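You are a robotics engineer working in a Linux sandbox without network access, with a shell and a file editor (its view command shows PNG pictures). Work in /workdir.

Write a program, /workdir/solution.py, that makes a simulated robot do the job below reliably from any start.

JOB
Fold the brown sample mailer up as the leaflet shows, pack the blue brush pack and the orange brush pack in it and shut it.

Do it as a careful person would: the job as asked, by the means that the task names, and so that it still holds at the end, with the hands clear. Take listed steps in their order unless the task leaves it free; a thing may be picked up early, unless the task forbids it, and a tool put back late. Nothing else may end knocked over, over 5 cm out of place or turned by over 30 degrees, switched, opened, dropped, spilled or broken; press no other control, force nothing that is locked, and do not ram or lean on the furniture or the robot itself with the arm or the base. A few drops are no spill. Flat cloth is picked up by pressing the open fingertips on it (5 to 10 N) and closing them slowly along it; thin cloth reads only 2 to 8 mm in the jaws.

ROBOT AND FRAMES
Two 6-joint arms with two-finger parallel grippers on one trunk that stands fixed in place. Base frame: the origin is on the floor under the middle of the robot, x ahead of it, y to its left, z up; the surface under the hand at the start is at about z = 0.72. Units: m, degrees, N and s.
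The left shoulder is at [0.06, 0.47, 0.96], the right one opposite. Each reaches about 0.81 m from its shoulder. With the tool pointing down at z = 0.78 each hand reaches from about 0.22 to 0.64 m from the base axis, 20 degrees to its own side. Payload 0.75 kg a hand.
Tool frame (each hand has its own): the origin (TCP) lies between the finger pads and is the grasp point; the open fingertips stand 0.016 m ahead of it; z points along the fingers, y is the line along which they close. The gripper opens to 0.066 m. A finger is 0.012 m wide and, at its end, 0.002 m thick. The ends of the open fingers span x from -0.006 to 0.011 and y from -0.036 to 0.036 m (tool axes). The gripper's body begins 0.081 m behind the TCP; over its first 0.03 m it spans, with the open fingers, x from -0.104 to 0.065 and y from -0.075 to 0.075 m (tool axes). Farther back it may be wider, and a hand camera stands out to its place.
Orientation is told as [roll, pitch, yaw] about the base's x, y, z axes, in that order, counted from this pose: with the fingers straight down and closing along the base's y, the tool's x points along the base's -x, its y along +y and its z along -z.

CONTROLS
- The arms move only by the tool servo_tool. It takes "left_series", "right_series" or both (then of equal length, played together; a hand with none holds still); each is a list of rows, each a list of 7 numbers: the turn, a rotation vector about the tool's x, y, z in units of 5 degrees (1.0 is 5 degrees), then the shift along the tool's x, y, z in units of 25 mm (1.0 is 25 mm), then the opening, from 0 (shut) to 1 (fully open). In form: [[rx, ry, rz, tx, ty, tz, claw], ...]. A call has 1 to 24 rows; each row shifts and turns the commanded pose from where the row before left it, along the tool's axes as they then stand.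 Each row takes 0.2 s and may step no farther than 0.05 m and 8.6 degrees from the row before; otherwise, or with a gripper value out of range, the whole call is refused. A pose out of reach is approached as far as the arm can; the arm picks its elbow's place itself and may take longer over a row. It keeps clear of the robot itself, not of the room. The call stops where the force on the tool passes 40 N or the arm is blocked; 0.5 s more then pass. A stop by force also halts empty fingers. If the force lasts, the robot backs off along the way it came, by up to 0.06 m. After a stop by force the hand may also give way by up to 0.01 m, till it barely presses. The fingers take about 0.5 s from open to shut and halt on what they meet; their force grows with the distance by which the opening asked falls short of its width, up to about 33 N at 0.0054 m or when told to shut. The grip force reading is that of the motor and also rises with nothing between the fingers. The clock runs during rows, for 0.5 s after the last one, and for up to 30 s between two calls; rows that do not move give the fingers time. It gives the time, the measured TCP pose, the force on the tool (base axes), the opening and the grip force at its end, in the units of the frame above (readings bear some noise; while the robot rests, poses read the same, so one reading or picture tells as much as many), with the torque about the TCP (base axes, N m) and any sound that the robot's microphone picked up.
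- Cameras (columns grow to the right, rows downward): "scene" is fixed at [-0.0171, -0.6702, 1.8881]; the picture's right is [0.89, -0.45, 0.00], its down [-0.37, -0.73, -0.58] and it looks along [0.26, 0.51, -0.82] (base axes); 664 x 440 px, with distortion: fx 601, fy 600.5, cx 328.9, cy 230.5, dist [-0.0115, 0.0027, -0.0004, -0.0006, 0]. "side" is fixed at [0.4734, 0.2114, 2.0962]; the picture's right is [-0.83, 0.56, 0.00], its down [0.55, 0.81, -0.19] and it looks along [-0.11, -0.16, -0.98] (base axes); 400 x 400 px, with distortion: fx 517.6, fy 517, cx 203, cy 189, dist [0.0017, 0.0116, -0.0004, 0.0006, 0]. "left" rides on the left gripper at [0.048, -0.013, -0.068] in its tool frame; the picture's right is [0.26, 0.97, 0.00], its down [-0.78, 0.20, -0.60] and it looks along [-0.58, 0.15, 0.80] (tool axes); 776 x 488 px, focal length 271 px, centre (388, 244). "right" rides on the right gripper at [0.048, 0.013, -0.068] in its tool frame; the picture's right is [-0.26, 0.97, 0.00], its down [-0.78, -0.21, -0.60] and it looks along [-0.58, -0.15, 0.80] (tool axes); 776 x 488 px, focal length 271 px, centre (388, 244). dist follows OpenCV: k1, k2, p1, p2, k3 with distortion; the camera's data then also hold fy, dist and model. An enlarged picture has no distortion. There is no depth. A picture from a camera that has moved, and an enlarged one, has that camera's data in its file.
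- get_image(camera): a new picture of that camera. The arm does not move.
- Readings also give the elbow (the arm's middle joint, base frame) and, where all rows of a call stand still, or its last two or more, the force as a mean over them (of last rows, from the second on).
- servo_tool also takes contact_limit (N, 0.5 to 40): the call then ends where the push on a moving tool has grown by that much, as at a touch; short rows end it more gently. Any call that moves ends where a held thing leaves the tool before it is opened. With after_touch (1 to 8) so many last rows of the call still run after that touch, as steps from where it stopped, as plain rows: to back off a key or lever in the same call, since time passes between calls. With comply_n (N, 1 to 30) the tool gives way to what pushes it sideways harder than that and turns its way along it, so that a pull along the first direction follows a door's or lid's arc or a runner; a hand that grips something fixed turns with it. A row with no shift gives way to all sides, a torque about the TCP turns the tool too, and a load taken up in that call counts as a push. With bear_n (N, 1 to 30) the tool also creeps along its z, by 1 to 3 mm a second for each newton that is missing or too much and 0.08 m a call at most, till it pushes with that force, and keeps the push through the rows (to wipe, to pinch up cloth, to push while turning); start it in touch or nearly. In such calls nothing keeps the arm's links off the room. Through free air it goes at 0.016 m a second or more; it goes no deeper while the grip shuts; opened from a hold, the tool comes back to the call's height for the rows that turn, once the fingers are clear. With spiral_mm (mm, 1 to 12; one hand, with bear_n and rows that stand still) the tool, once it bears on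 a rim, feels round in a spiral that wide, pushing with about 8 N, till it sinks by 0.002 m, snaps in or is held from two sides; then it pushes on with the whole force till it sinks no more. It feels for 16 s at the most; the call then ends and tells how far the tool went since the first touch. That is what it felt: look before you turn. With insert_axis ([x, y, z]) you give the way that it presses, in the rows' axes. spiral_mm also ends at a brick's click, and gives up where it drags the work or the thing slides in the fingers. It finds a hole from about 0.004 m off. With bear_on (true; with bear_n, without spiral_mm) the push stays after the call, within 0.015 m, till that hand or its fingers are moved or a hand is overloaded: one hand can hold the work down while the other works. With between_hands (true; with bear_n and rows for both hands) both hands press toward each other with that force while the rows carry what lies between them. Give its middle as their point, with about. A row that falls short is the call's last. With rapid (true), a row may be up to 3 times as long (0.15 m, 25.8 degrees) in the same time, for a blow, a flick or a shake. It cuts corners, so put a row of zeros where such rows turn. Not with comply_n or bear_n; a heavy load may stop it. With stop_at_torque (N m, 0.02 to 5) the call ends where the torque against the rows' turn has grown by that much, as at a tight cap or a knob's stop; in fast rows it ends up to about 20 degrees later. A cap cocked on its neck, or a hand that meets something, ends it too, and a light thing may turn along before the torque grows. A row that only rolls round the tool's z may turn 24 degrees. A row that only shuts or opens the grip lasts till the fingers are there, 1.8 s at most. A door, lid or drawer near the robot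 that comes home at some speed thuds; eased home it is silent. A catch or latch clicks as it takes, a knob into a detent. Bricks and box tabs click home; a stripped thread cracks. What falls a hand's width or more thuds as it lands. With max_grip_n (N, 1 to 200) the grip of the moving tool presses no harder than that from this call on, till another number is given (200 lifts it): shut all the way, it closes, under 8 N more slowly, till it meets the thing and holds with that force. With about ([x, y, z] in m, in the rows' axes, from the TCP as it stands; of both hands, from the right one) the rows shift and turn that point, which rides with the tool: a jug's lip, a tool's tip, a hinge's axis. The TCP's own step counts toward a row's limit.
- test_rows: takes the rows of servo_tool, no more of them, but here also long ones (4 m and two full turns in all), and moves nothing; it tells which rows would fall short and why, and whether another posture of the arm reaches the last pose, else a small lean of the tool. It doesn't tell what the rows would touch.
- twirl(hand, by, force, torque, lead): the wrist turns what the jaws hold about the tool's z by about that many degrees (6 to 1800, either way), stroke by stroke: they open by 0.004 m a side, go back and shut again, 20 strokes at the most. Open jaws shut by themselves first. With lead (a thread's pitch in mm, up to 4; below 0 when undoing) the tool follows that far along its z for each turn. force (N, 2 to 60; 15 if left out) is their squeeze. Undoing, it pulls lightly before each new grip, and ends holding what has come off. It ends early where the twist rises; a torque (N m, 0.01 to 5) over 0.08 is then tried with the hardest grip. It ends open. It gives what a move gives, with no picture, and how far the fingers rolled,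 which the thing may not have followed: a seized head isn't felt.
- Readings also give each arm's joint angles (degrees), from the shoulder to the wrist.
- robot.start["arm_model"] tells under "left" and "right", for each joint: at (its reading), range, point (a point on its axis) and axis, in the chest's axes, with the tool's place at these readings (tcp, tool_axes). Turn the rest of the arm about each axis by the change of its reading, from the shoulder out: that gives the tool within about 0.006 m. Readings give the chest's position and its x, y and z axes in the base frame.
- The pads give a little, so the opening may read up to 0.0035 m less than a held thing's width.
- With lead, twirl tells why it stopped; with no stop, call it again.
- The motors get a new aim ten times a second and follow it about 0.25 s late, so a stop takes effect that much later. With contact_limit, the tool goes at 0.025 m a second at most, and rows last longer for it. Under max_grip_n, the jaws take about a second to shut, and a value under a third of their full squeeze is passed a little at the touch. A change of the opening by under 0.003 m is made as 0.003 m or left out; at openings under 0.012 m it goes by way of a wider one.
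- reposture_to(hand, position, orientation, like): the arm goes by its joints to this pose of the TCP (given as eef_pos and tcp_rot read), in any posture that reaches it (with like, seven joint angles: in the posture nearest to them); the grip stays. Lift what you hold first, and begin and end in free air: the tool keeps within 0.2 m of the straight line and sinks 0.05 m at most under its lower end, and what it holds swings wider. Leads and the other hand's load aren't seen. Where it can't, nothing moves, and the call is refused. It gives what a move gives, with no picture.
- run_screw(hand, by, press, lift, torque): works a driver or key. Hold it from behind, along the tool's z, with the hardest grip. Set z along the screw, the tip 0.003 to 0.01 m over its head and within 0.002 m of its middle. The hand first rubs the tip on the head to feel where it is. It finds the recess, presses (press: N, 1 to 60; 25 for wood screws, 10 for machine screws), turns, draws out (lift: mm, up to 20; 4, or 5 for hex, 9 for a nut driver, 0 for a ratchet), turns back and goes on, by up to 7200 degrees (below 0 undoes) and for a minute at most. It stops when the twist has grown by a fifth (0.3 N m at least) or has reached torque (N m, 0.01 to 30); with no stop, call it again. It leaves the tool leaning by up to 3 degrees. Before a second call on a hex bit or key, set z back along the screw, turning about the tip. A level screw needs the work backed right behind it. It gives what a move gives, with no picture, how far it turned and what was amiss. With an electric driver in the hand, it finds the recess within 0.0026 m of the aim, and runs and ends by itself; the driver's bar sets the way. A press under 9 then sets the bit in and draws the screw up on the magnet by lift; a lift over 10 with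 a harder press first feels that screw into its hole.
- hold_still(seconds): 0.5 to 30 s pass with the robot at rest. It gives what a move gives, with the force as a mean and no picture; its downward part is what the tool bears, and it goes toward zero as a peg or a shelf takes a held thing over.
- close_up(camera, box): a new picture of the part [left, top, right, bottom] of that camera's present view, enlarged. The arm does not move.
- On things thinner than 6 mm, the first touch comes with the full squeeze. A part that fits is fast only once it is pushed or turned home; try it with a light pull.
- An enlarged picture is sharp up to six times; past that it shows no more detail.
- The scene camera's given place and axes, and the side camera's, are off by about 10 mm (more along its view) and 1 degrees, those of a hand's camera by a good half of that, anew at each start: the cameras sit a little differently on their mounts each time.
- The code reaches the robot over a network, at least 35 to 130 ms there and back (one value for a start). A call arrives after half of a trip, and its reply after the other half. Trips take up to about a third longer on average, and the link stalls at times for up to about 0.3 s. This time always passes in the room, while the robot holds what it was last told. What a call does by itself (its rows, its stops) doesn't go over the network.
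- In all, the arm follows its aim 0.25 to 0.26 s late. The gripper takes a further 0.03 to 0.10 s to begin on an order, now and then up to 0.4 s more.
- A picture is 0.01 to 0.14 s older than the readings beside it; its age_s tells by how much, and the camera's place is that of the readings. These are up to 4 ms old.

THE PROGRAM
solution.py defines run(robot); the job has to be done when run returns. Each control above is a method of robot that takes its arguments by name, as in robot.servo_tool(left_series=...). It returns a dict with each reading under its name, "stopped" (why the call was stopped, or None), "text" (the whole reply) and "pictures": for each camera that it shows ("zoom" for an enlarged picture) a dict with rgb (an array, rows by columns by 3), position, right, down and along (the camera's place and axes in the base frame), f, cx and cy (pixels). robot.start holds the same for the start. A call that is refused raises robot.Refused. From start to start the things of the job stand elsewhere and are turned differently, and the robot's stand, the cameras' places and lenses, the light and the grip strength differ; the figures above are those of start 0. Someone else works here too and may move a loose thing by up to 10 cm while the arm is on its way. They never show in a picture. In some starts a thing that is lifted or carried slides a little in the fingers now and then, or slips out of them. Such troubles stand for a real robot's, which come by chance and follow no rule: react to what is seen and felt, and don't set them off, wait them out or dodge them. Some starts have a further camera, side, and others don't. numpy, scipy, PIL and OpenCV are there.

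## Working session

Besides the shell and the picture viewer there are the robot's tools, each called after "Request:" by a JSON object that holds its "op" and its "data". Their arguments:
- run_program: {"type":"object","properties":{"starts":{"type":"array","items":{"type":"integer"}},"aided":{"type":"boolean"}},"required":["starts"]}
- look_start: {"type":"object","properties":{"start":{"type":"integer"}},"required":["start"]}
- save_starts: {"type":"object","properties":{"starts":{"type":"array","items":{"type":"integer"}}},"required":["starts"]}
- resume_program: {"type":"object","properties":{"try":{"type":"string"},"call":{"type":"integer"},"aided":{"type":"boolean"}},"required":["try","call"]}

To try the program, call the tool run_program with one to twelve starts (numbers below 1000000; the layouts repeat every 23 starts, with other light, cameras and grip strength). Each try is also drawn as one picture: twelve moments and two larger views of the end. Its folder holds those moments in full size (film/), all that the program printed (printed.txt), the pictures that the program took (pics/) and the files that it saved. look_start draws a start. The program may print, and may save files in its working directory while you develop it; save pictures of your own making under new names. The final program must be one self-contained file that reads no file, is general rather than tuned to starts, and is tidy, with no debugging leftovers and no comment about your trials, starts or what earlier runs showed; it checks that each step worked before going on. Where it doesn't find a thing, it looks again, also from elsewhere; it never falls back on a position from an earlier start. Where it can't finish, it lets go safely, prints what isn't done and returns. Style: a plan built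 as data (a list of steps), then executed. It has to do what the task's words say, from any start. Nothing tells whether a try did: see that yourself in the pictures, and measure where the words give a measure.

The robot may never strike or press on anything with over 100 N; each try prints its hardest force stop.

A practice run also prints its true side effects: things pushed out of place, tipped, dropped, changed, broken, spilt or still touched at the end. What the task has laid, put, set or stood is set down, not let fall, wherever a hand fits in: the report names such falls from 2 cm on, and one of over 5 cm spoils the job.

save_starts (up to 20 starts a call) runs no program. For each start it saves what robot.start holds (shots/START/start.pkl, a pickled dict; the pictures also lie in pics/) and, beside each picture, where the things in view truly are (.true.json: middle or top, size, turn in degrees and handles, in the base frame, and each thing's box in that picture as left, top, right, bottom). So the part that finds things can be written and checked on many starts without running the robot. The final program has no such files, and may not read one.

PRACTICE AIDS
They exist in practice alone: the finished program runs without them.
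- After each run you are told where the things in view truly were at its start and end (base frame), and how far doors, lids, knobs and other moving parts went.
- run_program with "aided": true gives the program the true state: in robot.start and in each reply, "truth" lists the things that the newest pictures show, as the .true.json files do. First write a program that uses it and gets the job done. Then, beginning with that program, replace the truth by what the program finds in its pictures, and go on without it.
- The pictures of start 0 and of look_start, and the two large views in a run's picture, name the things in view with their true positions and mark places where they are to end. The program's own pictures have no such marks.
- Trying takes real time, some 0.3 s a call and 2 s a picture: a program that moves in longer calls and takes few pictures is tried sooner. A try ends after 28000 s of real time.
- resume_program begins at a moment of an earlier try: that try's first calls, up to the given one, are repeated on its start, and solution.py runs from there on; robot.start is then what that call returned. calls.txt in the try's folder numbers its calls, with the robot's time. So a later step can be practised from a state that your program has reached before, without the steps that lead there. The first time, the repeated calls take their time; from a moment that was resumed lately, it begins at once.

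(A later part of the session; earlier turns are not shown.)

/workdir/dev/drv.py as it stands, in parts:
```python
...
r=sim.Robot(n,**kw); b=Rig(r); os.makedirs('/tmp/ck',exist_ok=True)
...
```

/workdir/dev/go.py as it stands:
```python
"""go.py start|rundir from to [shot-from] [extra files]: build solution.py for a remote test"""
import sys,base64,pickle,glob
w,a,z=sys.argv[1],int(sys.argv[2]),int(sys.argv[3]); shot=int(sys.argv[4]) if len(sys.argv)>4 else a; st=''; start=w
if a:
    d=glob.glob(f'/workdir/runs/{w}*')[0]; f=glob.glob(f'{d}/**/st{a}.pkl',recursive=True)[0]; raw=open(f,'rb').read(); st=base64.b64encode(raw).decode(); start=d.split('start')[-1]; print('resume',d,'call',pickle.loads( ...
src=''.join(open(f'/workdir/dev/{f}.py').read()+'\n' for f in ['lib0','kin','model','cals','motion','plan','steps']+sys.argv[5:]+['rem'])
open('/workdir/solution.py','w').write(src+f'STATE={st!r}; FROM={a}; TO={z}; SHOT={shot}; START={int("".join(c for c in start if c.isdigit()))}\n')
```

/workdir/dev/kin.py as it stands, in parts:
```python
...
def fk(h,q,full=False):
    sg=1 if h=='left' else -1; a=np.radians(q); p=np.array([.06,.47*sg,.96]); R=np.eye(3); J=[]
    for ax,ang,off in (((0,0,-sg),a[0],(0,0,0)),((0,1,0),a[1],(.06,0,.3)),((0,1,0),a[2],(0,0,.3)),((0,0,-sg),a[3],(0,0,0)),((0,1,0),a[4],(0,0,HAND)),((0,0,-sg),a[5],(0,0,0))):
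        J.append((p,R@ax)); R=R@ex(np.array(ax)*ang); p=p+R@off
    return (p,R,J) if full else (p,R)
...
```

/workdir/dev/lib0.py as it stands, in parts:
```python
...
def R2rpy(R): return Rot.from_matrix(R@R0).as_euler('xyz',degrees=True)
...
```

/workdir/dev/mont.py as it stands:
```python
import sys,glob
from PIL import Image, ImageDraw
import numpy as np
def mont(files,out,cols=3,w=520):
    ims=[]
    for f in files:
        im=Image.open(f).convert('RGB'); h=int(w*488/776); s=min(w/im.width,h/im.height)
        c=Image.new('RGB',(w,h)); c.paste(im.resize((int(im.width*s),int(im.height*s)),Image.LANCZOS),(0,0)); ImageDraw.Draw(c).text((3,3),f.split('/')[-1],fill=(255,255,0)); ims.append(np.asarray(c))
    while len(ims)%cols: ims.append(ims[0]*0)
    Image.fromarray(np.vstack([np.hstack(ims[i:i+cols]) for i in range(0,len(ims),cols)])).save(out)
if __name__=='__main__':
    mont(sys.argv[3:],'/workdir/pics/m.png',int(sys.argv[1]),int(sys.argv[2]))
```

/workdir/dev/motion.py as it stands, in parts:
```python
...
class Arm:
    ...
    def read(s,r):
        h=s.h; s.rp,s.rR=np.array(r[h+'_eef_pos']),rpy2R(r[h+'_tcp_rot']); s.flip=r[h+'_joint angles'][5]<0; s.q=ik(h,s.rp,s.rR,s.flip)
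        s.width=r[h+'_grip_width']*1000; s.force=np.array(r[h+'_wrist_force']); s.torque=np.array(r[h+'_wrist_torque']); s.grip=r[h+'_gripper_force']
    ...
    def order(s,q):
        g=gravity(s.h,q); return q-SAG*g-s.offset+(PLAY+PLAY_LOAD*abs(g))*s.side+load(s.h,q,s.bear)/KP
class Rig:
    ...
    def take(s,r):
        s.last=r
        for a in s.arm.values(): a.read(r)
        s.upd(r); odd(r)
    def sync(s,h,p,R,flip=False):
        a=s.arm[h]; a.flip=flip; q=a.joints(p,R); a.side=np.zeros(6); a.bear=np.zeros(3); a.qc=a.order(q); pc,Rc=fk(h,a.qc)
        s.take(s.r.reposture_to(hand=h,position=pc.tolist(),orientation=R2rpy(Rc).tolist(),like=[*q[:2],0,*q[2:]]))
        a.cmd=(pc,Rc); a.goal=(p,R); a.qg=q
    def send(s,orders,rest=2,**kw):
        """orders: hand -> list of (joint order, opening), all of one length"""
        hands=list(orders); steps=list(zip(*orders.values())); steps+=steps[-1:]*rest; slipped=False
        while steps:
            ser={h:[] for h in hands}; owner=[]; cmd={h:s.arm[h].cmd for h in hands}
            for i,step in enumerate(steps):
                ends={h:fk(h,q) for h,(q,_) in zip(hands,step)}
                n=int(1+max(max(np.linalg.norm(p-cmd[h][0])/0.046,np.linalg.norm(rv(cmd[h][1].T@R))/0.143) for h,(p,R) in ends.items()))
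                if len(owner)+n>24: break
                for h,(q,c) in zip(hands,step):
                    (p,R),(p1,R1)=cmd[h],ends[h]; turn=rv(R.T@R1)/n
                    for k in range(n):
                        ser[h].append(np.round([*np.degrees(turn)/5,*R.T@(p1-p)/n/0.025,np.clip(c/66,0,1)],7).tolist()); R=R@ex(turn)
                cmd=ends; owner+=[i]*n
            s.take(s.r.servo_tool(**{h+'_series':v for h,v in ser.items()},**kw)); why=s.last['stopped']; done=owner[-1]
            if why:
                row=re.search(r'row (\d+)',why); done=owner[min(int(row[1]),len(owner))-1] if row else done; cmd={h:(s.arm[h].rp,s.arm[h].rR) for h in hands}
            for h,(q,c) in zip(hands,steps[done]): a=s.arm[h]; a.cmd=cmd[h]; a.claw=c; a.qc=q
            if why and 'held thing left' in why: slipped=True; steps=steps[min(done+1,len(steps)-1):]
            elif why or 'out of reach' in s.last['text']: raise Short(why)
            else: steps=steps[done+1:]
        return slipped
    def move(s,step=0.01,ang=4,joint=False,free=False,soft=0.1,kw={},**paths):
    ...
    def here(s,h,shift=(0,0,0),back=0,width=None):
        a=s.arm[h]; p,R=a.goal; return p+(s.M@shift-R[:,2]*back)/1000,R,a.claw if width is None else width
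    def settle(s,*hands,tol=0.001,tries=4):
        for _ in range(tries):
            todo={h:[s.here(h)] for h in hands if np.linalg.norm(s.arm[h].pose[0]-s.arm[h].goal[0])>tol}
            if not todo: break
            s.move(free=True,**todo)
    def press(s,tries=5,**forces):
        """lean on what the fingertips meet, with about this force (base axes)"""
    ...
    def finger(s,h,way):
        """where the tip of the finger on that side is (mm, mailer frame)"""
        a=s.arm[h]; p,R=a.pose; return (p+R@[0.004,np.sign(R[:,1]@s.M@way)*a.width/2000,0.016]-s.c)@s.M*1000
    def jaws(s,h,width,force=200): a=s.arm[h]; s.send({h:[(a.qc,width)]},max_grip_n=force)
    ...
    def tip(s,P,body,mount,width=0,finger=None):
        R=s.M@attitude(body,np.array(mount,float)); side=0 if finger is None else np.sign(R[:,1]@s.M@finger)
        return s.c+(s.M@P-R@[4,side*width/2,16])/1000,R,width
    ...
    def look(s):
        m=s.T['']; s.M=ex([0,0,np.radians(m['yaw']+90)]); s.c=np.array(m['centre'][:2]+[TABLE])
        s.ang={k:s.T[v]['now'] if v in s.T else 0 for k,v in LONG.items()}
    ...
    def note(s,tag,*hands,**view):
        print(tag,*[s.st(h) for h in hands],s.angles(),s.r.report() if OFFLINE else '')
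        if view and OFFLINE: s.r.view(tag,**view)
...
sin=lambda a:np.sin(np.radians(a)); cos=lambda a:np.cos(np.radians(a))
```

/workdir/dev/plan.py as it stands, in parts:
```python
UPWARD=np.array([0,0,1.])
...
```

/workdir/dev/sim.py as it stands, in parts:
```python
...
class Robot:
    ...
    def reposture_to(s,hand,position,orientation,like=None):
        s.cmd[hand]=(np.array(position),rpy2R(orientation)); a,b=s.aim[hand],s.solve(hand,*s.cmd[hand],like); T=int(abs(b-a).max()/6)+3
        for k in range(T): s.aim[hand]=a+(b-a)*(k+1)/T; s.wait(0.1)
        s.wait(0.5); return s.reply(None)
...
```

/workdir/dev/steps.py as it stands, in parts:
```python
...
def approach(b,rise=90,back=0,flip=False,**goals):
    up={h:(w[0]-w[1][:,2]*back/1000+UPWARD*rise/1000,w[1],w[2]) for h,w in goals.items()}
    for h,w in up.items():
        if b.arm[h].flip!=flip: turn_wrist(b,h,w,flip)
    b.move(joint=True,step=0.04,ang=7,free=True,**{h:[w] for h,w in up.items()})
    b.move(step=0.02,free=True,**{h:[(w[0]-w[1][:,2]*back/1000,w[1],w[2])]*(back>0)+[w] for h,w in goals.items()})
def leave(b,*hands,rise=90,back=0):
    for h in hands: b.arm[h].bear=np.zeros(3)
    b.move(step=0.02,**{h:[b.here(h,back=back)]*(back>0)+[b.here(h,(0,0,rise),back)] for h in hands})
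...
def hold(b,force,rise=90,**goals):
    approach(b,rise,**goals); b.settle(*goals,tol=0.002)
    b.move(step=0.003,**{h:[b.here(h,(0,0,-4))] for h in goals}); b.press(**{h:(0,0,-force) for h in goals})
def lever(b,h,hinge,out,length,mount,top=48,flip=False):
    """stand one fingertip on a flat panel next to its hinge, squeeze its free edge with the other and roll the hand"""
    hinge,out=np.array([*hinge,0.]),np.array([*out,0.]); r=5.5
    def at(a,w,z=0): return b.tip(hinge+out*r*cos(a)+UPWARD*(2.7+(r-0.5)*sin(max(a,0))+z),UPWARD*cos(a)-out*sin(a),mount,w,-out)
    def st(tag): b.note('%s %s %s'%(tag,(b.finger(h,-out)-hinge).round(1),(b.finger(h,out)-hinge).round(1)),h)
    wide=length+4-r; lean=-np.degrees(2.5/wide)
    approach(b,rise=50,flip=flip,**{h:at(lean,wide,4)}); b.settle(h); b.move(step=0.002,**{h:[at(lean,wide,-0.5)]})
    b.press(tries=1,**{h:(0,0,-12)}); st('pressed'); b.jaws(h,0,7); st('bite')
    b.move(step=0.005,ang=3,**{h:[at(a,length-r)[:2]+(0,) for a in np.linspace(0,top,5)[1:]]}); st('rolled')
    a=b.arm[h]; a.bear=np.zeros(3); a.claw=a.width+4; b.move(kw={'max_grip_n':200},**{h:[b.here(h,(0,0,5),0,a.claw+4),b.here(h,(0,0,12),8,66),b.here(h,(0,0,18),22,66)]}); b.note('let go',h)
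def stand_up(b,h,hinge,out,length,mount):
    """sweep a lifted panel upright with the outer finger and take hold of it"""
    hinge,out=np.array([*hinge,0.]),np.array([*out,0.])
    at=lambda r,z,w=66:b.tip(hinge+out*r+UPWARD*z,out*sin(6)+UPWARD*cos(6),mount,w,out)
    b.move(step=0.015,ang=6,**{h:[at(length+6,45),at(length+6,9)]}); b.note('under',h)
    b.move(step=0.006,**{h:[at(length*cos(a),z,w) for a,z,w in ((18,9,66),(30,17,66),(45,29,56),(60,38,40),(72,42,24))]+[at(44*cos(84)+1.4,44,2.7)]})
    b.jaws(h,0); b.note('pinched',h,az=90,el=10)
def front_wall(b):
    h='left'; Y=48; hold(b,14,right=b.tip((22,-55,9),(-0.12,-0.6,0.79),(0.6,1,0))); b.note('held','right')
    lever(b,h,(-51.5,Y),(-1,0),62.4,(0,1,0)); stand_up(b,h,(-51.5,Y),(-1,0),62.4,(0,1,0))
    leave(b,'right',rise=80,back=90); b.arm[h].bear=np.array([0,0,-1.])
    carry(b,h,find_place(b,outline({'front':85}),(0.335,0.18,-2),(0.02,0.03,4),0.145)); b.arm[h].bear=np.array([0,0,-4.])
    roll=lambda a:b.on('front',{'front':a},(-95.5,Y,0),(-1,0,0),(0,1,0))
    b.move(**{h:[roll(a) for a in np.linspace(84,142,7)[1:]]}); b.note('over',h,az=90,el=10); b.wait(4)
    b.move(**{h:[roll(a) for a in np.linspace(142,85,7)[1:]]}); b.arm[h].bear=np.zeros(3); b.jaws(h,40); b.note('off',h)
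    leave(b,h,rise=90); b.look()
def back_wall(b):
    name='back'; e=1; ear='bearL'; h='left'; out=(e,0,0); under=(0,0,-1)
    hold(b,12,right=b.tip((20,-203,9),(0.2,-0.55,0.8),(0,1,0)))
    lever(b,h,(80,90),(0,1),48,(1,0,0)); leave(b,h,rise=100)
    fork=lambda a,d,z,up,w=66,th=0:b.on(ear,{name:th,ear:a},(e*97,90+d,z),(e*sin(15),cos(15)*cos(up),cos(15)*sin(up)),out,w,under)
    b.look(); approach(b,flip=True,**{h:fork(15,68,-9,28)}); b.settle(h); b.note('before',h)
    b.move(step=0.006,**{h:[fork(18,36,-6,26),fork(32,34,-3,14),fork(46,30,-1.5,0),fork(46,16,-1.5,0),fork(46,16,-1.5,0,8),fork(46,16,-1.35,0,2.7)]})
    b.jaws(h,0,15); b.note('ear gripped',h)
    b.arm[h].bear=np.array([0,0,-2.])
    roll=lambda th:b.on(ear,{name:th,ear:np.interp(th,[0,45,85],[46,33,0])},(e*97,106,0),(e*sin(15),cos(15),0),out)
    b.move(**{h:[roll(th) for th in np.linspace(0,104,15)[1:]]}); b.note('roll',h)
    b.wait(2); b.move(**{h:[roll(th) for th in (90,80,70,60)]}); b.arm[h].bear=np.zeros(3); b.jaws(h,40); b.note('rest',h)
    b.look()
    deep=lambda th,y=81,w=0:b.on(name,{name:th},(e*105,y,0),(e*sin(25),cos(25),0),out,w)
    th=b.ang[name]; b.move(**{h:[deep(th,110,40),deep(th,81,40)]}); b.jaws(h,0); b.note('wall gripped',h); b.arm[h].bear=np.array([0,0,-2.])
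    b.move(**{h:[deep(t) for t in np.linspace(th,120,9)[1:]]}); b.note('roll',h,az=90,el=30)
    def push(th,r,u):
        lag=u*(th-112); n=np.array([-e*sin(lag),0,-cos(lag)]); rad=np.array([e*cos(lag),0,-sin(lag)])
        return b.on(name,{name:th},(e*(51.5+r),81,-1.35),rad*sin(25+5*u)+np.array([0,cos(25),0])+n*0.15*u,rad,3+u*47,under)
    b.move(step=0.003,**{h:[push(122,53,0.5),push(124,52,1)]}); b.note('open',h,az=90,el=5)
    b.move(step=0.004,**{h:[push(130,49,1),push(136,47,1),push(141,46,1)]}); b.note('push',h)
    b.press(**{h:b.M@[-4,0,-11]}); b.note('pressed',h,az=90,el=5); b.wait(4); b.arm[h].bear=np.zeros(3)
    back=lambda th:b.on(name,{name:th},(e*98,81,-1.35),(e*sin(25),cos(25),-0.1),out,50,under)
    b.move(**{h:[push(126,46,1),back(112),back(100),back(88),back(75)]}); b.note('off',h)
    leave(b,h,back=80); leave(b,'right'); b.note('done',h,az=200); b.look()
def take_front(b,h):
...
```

View /workdir/runs/037_start12/film.png

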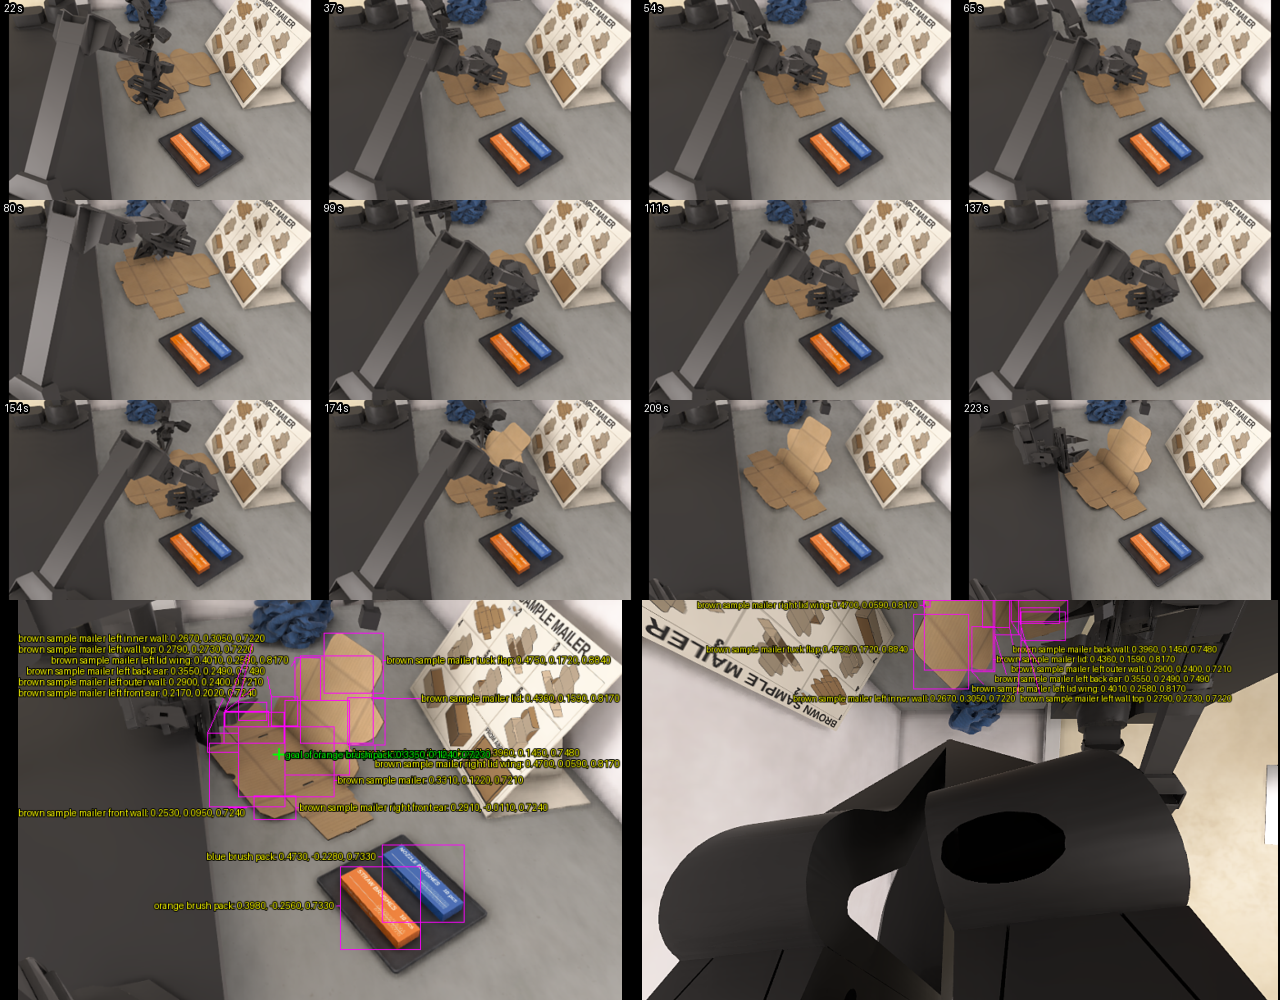

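```bash
cd /workdir/dev; python3 - <<'E'
s=open('steps.py').read()
a=s.index('def lever(b'); z=s.index('def stand_up(')
s=s[:a]+'''def lever(b,h,hinge,out,length,mount,top=48,flip=False):
    """stand one fingertip behind a flat panel's hinge, squeeze its free edge with the other and roll the hand"""
    hinge,out=np.array([*hinge,0.]),np.array([*out,0.]); r=max(-2.5,length+3-66)
    def at(a,w,z=0): return b.tip(hinge+out*r+UPWARD*(2.7+2*sin(max(a,0))+z),UPWARD*cos(a)-out*sin(a),mount,w,-out)
    def st(tag): b.note('%s %s %s'%(tag,(b.finger(h,-out)-hinge).round(1),(b.finger(h,out)-hinge).round(1)),h)
    wide=min(66,length+4-r); lean=-np.degrees(2.5/wide)
    approach(b,rise=50,flip=flip,**{h:at(lean,wide,4)}); b.settle(h); b.move(step=0.002,**{h:[at(lean,wide,-0.5)]})
    b.press(tries=1,**{h:(0,0,-12)}); st('pressed'); b.jaws(h,0,9); st('bite')
    b.move(step=0.004,ang=2,**{h:[at(a,length-r-1)[:2]+(0,) for a in np.linspace(0,top,5)[1:]]}); st('rolled')
    a=b.arm[h]; a.bear=np.zeros(3); a.claw=a.width-2
    b.move(**{h:[b.here(h,(0,0,2)),b.here(h,(0,0,5)),b.here(h,(0,0,9),0,a.claw+9),b.here(h,(0,0,14),8,66),b.here(h,(0,0,18),22,66)]}); b.note('let go',h)
'''+s[z:]
s=s.replace("lever(b,h,(-51.5,Y),(-1,0),62.4,(0,1,0));","lever(b,h,(-51.5,0),(-1,0),53.5,(0,1,0)); hold(b,14,right=b.tip((22,-55,9),(-0.12,-0.6,0.79),(0.6,1,0)));")
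s=s.replace("h='left'; Y=48; hold(b,14,right=b.tip((22,-55,9),(-0.12,-0.6,0.79),(0.6,1,0))); b.note('held','right')","h='left'; Y=45")
s=s.replace("lever(b,h,(-51.5,0),(-1,0),53.5,(0,1,0));","lever(b,h,(-51.5,0),(-1,0),53.5,(0,1,0)); b.move(step=0.02,ang=6,**{h:[b.tip((-87,Y,55),(-0.1,0,1),(0,1,0),66)]}); b.look(); assert b.ang['front']>12;")
s=s.replace(",fork(46,16,-1.5,0,8),fork(46,16,-1.35,0,2.7)]})",",fork(46,16,-1.5,0,14)]})")
s=s.replace("b.note('off',h)\n    leave(b,h,rise=90); b.look()","b.note('off',h)\n    leave(b,h,rise=90); b.look(); assert b.ang['front']>70")
s=s.replace("b.note('done',h,az=200); b.look()","b.note('done',h,az=200); b.look(); assert b.ang['back']>70")
open('steps.py','w').write(s)
s=open('motion.py').read()
s=s.replace("done=owner[min(int(row[1]),len(owner))-1] if row else done; cmd={h:(s.arm[h].rp,s.arm[h].rR) for h in hands}","done=owner[min(int(row[1]),len(owner))-1] if row else done")
s=s.replace("            if why and 'held thing left' in why: slipped=True; steps=steps[min(done+1,len(steps)-1):]","""            if why and 'held thing left' in why:
                slipped=True; steps=steps[done:]
                for h in hands: s.aim(h,s.arm[h].qc)""")
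s=s.replace("""a.bear=np.zeros(3); a.qc=a.order(q); pc,Rc=fk(h,a.qc)
        s.take(s.r.reposture_to(hand=h,position=pc.tolist(),orientation=R2rpy(Rc).tolist(),like=[*q[:2],0,*q[2:]]))
        a.cmd=(pc,Rc); a.goal=(p,R); a.qg=q""","""a.bear=np.zeros(3); s.aim(h,a.order(q)); a.goal=(p,R); a.qg=q
    def aim(s,h,q):
        a=s.arm[h]; p,R=fk(h,q); s.take(s.r.reposture_to(hand=h,position=p.tolist(),orientation=R2rpy(R).tolist(),like=[*q[:2],0,*q[2:]])); a.cmd=p,R; a.qc=q""")
open('motion.py','w').write(s)
E
python3 drv.py 12 2 4 | cut -c1-190 | head -22; python3 go.py 032 2 10 2
```

```text
== 2 front_wall t=20 calls=13
pressed [ 2.4 -0.1  5.1] [-57.5  -0.1   2.6] l[-79   0   4] F[ 0  0 12] w60  |m [0 0] 0 t0 L.tipp>front:12
  ! stopped: force
Traceback (most recent call last):
  File "steps", line 97, in front_wall
  File "steps", line 84, in lever
  File "motion", line 109, in jaws
  File "motion", line 64, in send
Short: force

fail l[-97  -1   2] F[-10   4  36] w21 r[  -8 -202   62] F[0 0 0] w0 fearL=1 fearR=1 |m [ 2 -1] 0 t0 L.tipp>front:49 L.tipm>front:4
resume /workdir/runs/032_start12 call 12
```

Request:
{"op": "resume_program", "data": {"try": "032_start12", "call": 12, "aided": true}}

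```text
start 12: the program ran to its end; ended at 387 s after 137 calls; force stops 0; side effects: mailer front is still touched; picture: runs/038_start12/film.png
truly, at the start (base frame, m): brown sample mailer middle [0.359, 0.101, 0.721], turned -59.0 degrees; blue brush pack middle [0.473, -0.228, 0.733], turned -70.0 degrees; brown sample mailer inside top [0.362, 0.103, 0.723], turned -59.0 degrees; orange brush pack middle [0.398, -0.256, 0.733], turned -70.0 degrees; black sample tray middle [0.435, -0.242, 0.724], turned -160.0 degrees; brown sample mailer front wall middle [0.288, 0.058, 0.721], turned to 0.0 degrees (shut 90.0, open 0.0); brown sample mailer left outer wall middle [0.295, 0.208, 0.721], turned to -0.0 degrees (shut 90.0, open 0.0); brown sample mailer back wall middle [0.43, 0.143, 0.721], turned to -0.0 degrees (shut 90.0, open 0.0); brown sample mailer left front ear middle [0.231, 0.155, 0.721], turned to -0.0 degrees (shut 90.0, open 0.0); brown sample mailer left back ear middle [0.371, 0.239, 0.721], turned to 0.0 degrees (shut 90.0, open 0.0); brown sample mailer left wall top middle [0.277, 0.238, 0.721], turned to -0.0 degrees (shut 90.0, open 0.0); brown sample mailer right outer wall middle [0.423, -0.007, 0.721], turned to -0.0 degrees (shut 90.0, open 0.0); brown sample mailer right front ear middle [0.347, -0.038, 0.721], turned to -0.0 degrees (shut 90.0, open 0.0); brown sample mailer left inner wall middle [0.259, 0.267, 0.721], turned to -0.0 degrees (shut 90.0, open 0.0); brown sample mailer right back ear middle [0.487, 0.046, 0.721], turned to 0.0 degrees (shut 90.0, open 0.0); brown sample mailer right inner wall middle [0.459, -0.066, 0.721], turned to -0.0 degrees (shut 90.0, open 0.0)
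truly, at the end (base frame, m): brown sample mailer middle [0.335, 0.122, 0.721], turned -90.0 degrees; blue brush pack middle [0.473, -0.228, 0.733], turned -70.0 degrees; brown sample mailer inside top [0.339, 0.122, 0.723], turned -90.0 degrees; orange brush pack middle [0.398, -0.256, 0.733], turned -70.0 degrees; brown sample mailer right front ear middle [0.306, 0.032, 0.752], turned to 90.6 degrees (shut 90.0, open 0.0); brown sample mailer front wall middle [0.283, 0.121, 0.753], turned to 88.4 degrees (shut 90.0, open 0.0); brown sample mailer right outer wall middle [0.336, -0.003, 0.722], turned to 0.1 degrees (shut 90.0, open 0.0); brown sample mailer left front ear middle [0.305, 0.214, 0.752], turned to 83.5 degrees (shut 90.0, open 0.0); brown sample mailer left lid wing middle [0.416, 0.227, 0.831], turned to 0.3 degrees (shut 90.0, open 0.0); brown sample mailer left wall top middle [0.335, 0.281, 0.722], turned to 0.4 degrees (shut 90.0, open 0.0); brown sample mailer left back ear middle [0.373, 0.216, 0.756], turned to 78.7 degrees (shut 90.0, open 0.0); brown sample mailer left inner wall middle [0.335, 0.315, 0.723], turned to -0.0 degrees (shut 90.0, open 0.0); brown sample mailer back wall middle [0.395, 0.122, 0.752], turned to 75.2 degrees (shut 90.0, open 0.0); brown sample mailer left outer wall middle [0.335, 0.247, 0.722], turned to 0.6 degrees (shut 90.0, open 0.0); brown sample mailer right back ear middle [0.391, 0.009, 0.752], turned to 9.8 degrees (shut 90.0, open 0.0); brown sample mailer right wall top middle [0.336, -0.038, 0.722], turned to 1.1 degrees (shut 90.0, open 0.0)
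truly, parts that move: brown sample mailer front wall turns from 90 (shut) to 0 (open) degrees: 0 at the start, 0 to 140 on the way, 88.4 at the end; brown sample mailer left outer wall turns from 90 (shut) to 0 (open) degrees: -0 at the start, -0.5 to 1.8 on the way, 0.6 at the end; brown sample mailer back wall turns from 90 (shut) to 0 (open) degrees: -0 at the start, -0 to 141.5 on the way, 75.2 at the end; brown sample mailer left front ear turns from 90 (shut) to 0 (open) degrees: -0 at the start, -7.2 to 146.5 on the way, 83.5 at the end; brown sample mailer left back ear turns from 90 (shut) to 0 (open) degrees: 0 at the start, -13.1 to 138.2 on the way, 78.7 at the end; brown sample mailer left wall top turns from 90 (shut) to 0 (open) degrees: -0 at the start, -0 to 0.5 on the way, 0.4 at the end; brown sample mailer right outer wall turns from 90 (shut) to 0 (open) degrees: -0 at the start, -5.1 to 0.2 on the way, 0.1 at the end; brown sample mailer right front ear turns from 90 (shut) to 0 (open) degrees: -0 at the start, -7.2 to 156.5 on the way, 90.6 at the end
] w40 back=43 bearL=16 outerR=-1 |m [-5  1] 1 t0 
wall gripped l[90 81 40] F[-3  2  4] w2 back=42 bearL=2 |m [0 0] 0 t0 
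roll l[26 81 50] F[1 0 4] w2 back=121 bearL=0 |m [1 0] 0 t0 
open l[ 3 85 39] F[1 0 1] w50 back=120 bearL=3 |m [-2  0] 1 t0 
push l[-2 85 25] F[1 1 9] w50 back=136 bearL=-1 bearR=-2 |m [-2  0] 1 t0 
pressed l[-4 85 23] F[ 5  1 12] w50 front=79 back=140 bearL=-9 bearR=-8 |m [-2 -1] 1 t0 
  ! stopped in row 1 (left hand): the held thing left the tool; the commanded pose is now the measured one
off l[39 85 51] F[-3  0  1] w50 back=82 bearL=-2 bearR=-1 |m [-10  -1] 3 t0 
done l[ 57 157 174] F[ 1  0 -2] w50  |m [-10  -1] 3 t0 
== 4 to_place3 213.0 90
front gripped l[-59  46  45] F[-1  2  1] w2 front=78 back=81 |m [0 0] 0 t0 
carried to [0.34 0.12 0.  ] l[-55  47  45] F[-1  3  2] w2 front=88 back=79 |m [-3  1] 0 t0 
== 5 ear right back 235.7 101
   steer 20 False [15, 16, 17, 18, 18, 17, 16, 14, 9, 7, 12, 15, 17, 17] (48,-94,-151) (48,-94,-167) (48,-94,179) (48,-94,-167) (48,-94,179)
start r[  76 -119   45] F[-2 -3  1] w0  |m [ 0 -1] 0 t0 
ear in r[ 74 -74  51] F[  6 -22   7] w0 back=105 lid=-8 outerL=2 bearR=26 wingR=20 outerR=-5 topR=4 |m [11 15] 10 t1 
ear done r[  22 -144  128] F[ 2  2 -1] w0 front=90 back=82 lid=-1 outerL=1 bearR=10 wingR=6 outerR=-2 topR=1 |m [-7  1] -2 t0 
== 6 ear right front 269.7 111
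   steer 17 True [15, 15, 15, 15, 19, 20, 21, 20, 13, 9, 17, 21, 20, 20] (56,-72,156) (56,-72,156) (48,-78,-176) (48,-78,169) (48,-78,-176)
start r[ -65 -130   21] F[-1 -2  2] w0 outerR=0 |m [ 1 -1] 0 t0 
ear in r[-24 -62  23] F[-1 -4  3] w0 front=88 fearR=156 |m [5 0] 2 t0 
ear done r[  -8 -149  108] F[ 1  1 -3] w0 fearR=91 |m [5 0] 2 t0 
== 7 swap right 301.5 121
front gripped r[-58 -45  45] F[ 0 -3  2] w2 front=81 back=81 |m [0 1] 0 t0 
== 8 ear left back 324.6 132
   steer 13 False [14, 16, 17, 17, 16, 16, 16, 14, 12, 9, 14, 15, 21, 19] (48,63,129) (48,78,148) (48,94,-179) (48,110,-160) (48,110,-160)
start l[ 69 128  20] F[2 0 1] w0 front=88 back=79 |m [ 0 -1] 0 t0 
ear in l[23 62 21] F[-2  2  2] w0 back=75 bearL=137 |m [ 0 -1] 0 t0 
ear done l[  4 146 107] F[ 1  0 -2] w0 bearL=79 |m [ 0 -1] 0 t0 
== 9 ear left front 352.7 140
   steer 16 True [19, 27, 23, 24, 26, 23, 14, 12, 14, 9, 15, 13, 19, 26] (48,78,-32) (48,94,-50) (48,94,-77) (56,86,-70) (48,94,-77)
start l[-68 130  20] F[-2  0  2] w0  |m [0 0] 0 t0 
ear in l[-29  61  22] F[-1  1  2] w0 fearL=146 |m [1 0] -1 t0 
ear done l[-18 149 110] F[ 3 -1 -1] w0 fearL=84 |m [1 0] -1 t0
```

```bash
cd /workdir/runs/038_start12; head -24 printed.txt; ls; python3 ../../dev/mont.py 3 520 v01* v02* v03* v04* v06* v08*
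```

```text
== 2 front_wall 23.2 12
pressed [ 3.1 -0.6  3.8] [-57.9  -0.8   1.1] l[-79  -1   2] F[ 0 -1 13] w61  |m [0 0] 0 t0 
bite [ 1.7 -0.2  4. ] [-53.3  -0.1   1.5] l[-77   0   3] F[ 3 -2 16] w55  |m [-1  0] 0 t0 
  ! stopped in row 7 (left hand): the held thing left the tool; the commanded pose is now the measured one
rolled [-17.8   4.4  16.1] [-17.8   4.4  16.1] l[-69   4  16] F[-3  2  2] w0 front=19 |m [-6  3] -1 t0 
let go l[-51   0  60] F[0 0 0] w66  |m [-6  3] -1 t0 
under l[-87  45  12] F[0 1 2] w66  |m [2 3] 0 t0 
pinched l[-55  45  46] F[2 0 0] w2 front=79 |m [3 3] -1 t0 
carried to [ 0.335  0.18  -2.   ] l[-54  42  47] F[ 3 -3  1] w2 front=80 |m [ 4 -1] -2 t0 
over l[-16  43  33] F[-2  0  9] w2 front=139 fearL=-5 fearR=-5 |m [-1  4] -1 t0 
off l[-55  45  47] F[ 3 -1 -1] w40 front=81 fearL=-1 fearR=-1 |m [-1  2] -1 t0 
== 3 back_wall 96.2 42
pressed [ 0.5 -2.4  4.2] [ 0.7 53.1  1.6] l[ 81 115   3] F[ 0 -1 15] w56  |m [1 1] 0 t0 
bite [-0.4 -1.7  4.2] [-0.6 46.6  1.8] l[ 80 112   3] F[-1 -2 14] w48  |m [1 1] 0 t0 
rolled [0.9 0.5 5.4] [ 0.8 29.9 38.3] l[ 81 105  22] F[-2  2 11] w44 bearL=52 |m [1 1] 0 t0 
let go l[80 86 57] F[-1  2 -1] w66 bearL=23 |m [1 1] 0 t0 
before l[ 98 136  34] F[ 1 -1  1] w66  |m [0 0] 0 t0 
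ear gripped l[97 97 16] F[-3  0  2] w2 bearL=46 |m [0 0] 0 t0 
roll l[ 41 105  52] F[-1 -3  6] w6 back=88 bearL=0 outerR=-2 |m [-8  1] 2 t0 
rest l[ 69 104  45] F[ 2  0 -1] w40 back=43 bearL=16 outerR=-1 |m [-5  1] 1 t0 
wall gripped l[90 81 40] F[-3  2  4] w2 back=42 bearL=2 |m [0 0] 0 t0 
roll l[26 81 50] F[1 0 4] w2 back=121 bearL=0 |m [1 0] 0 t0 
open l[ 3 85 39] F[1 0 1] w50 back=120 bearL=3 |m [-2  0] 1 t0 
push l[-2 85 25] F[1 1 9] w50 back=136 bearL=-1 bearR=-2 |m [-2  0] 1 t0 
calls.txt
film
film.png
pics
printed.txt
solution.py
st10.pkl
st3.pkl
st4.pkl
st5.pkl
st6.pkl
st7.pkl
st8.pkl
st9.pkl
v01_s2.jpg
v02_s3.jpg
v03_s4.jpg
v04_s5.jpg
v05_s6.jpg
v06_s7.jpg
v07_s8.jpg
v08_s9.jpg
```

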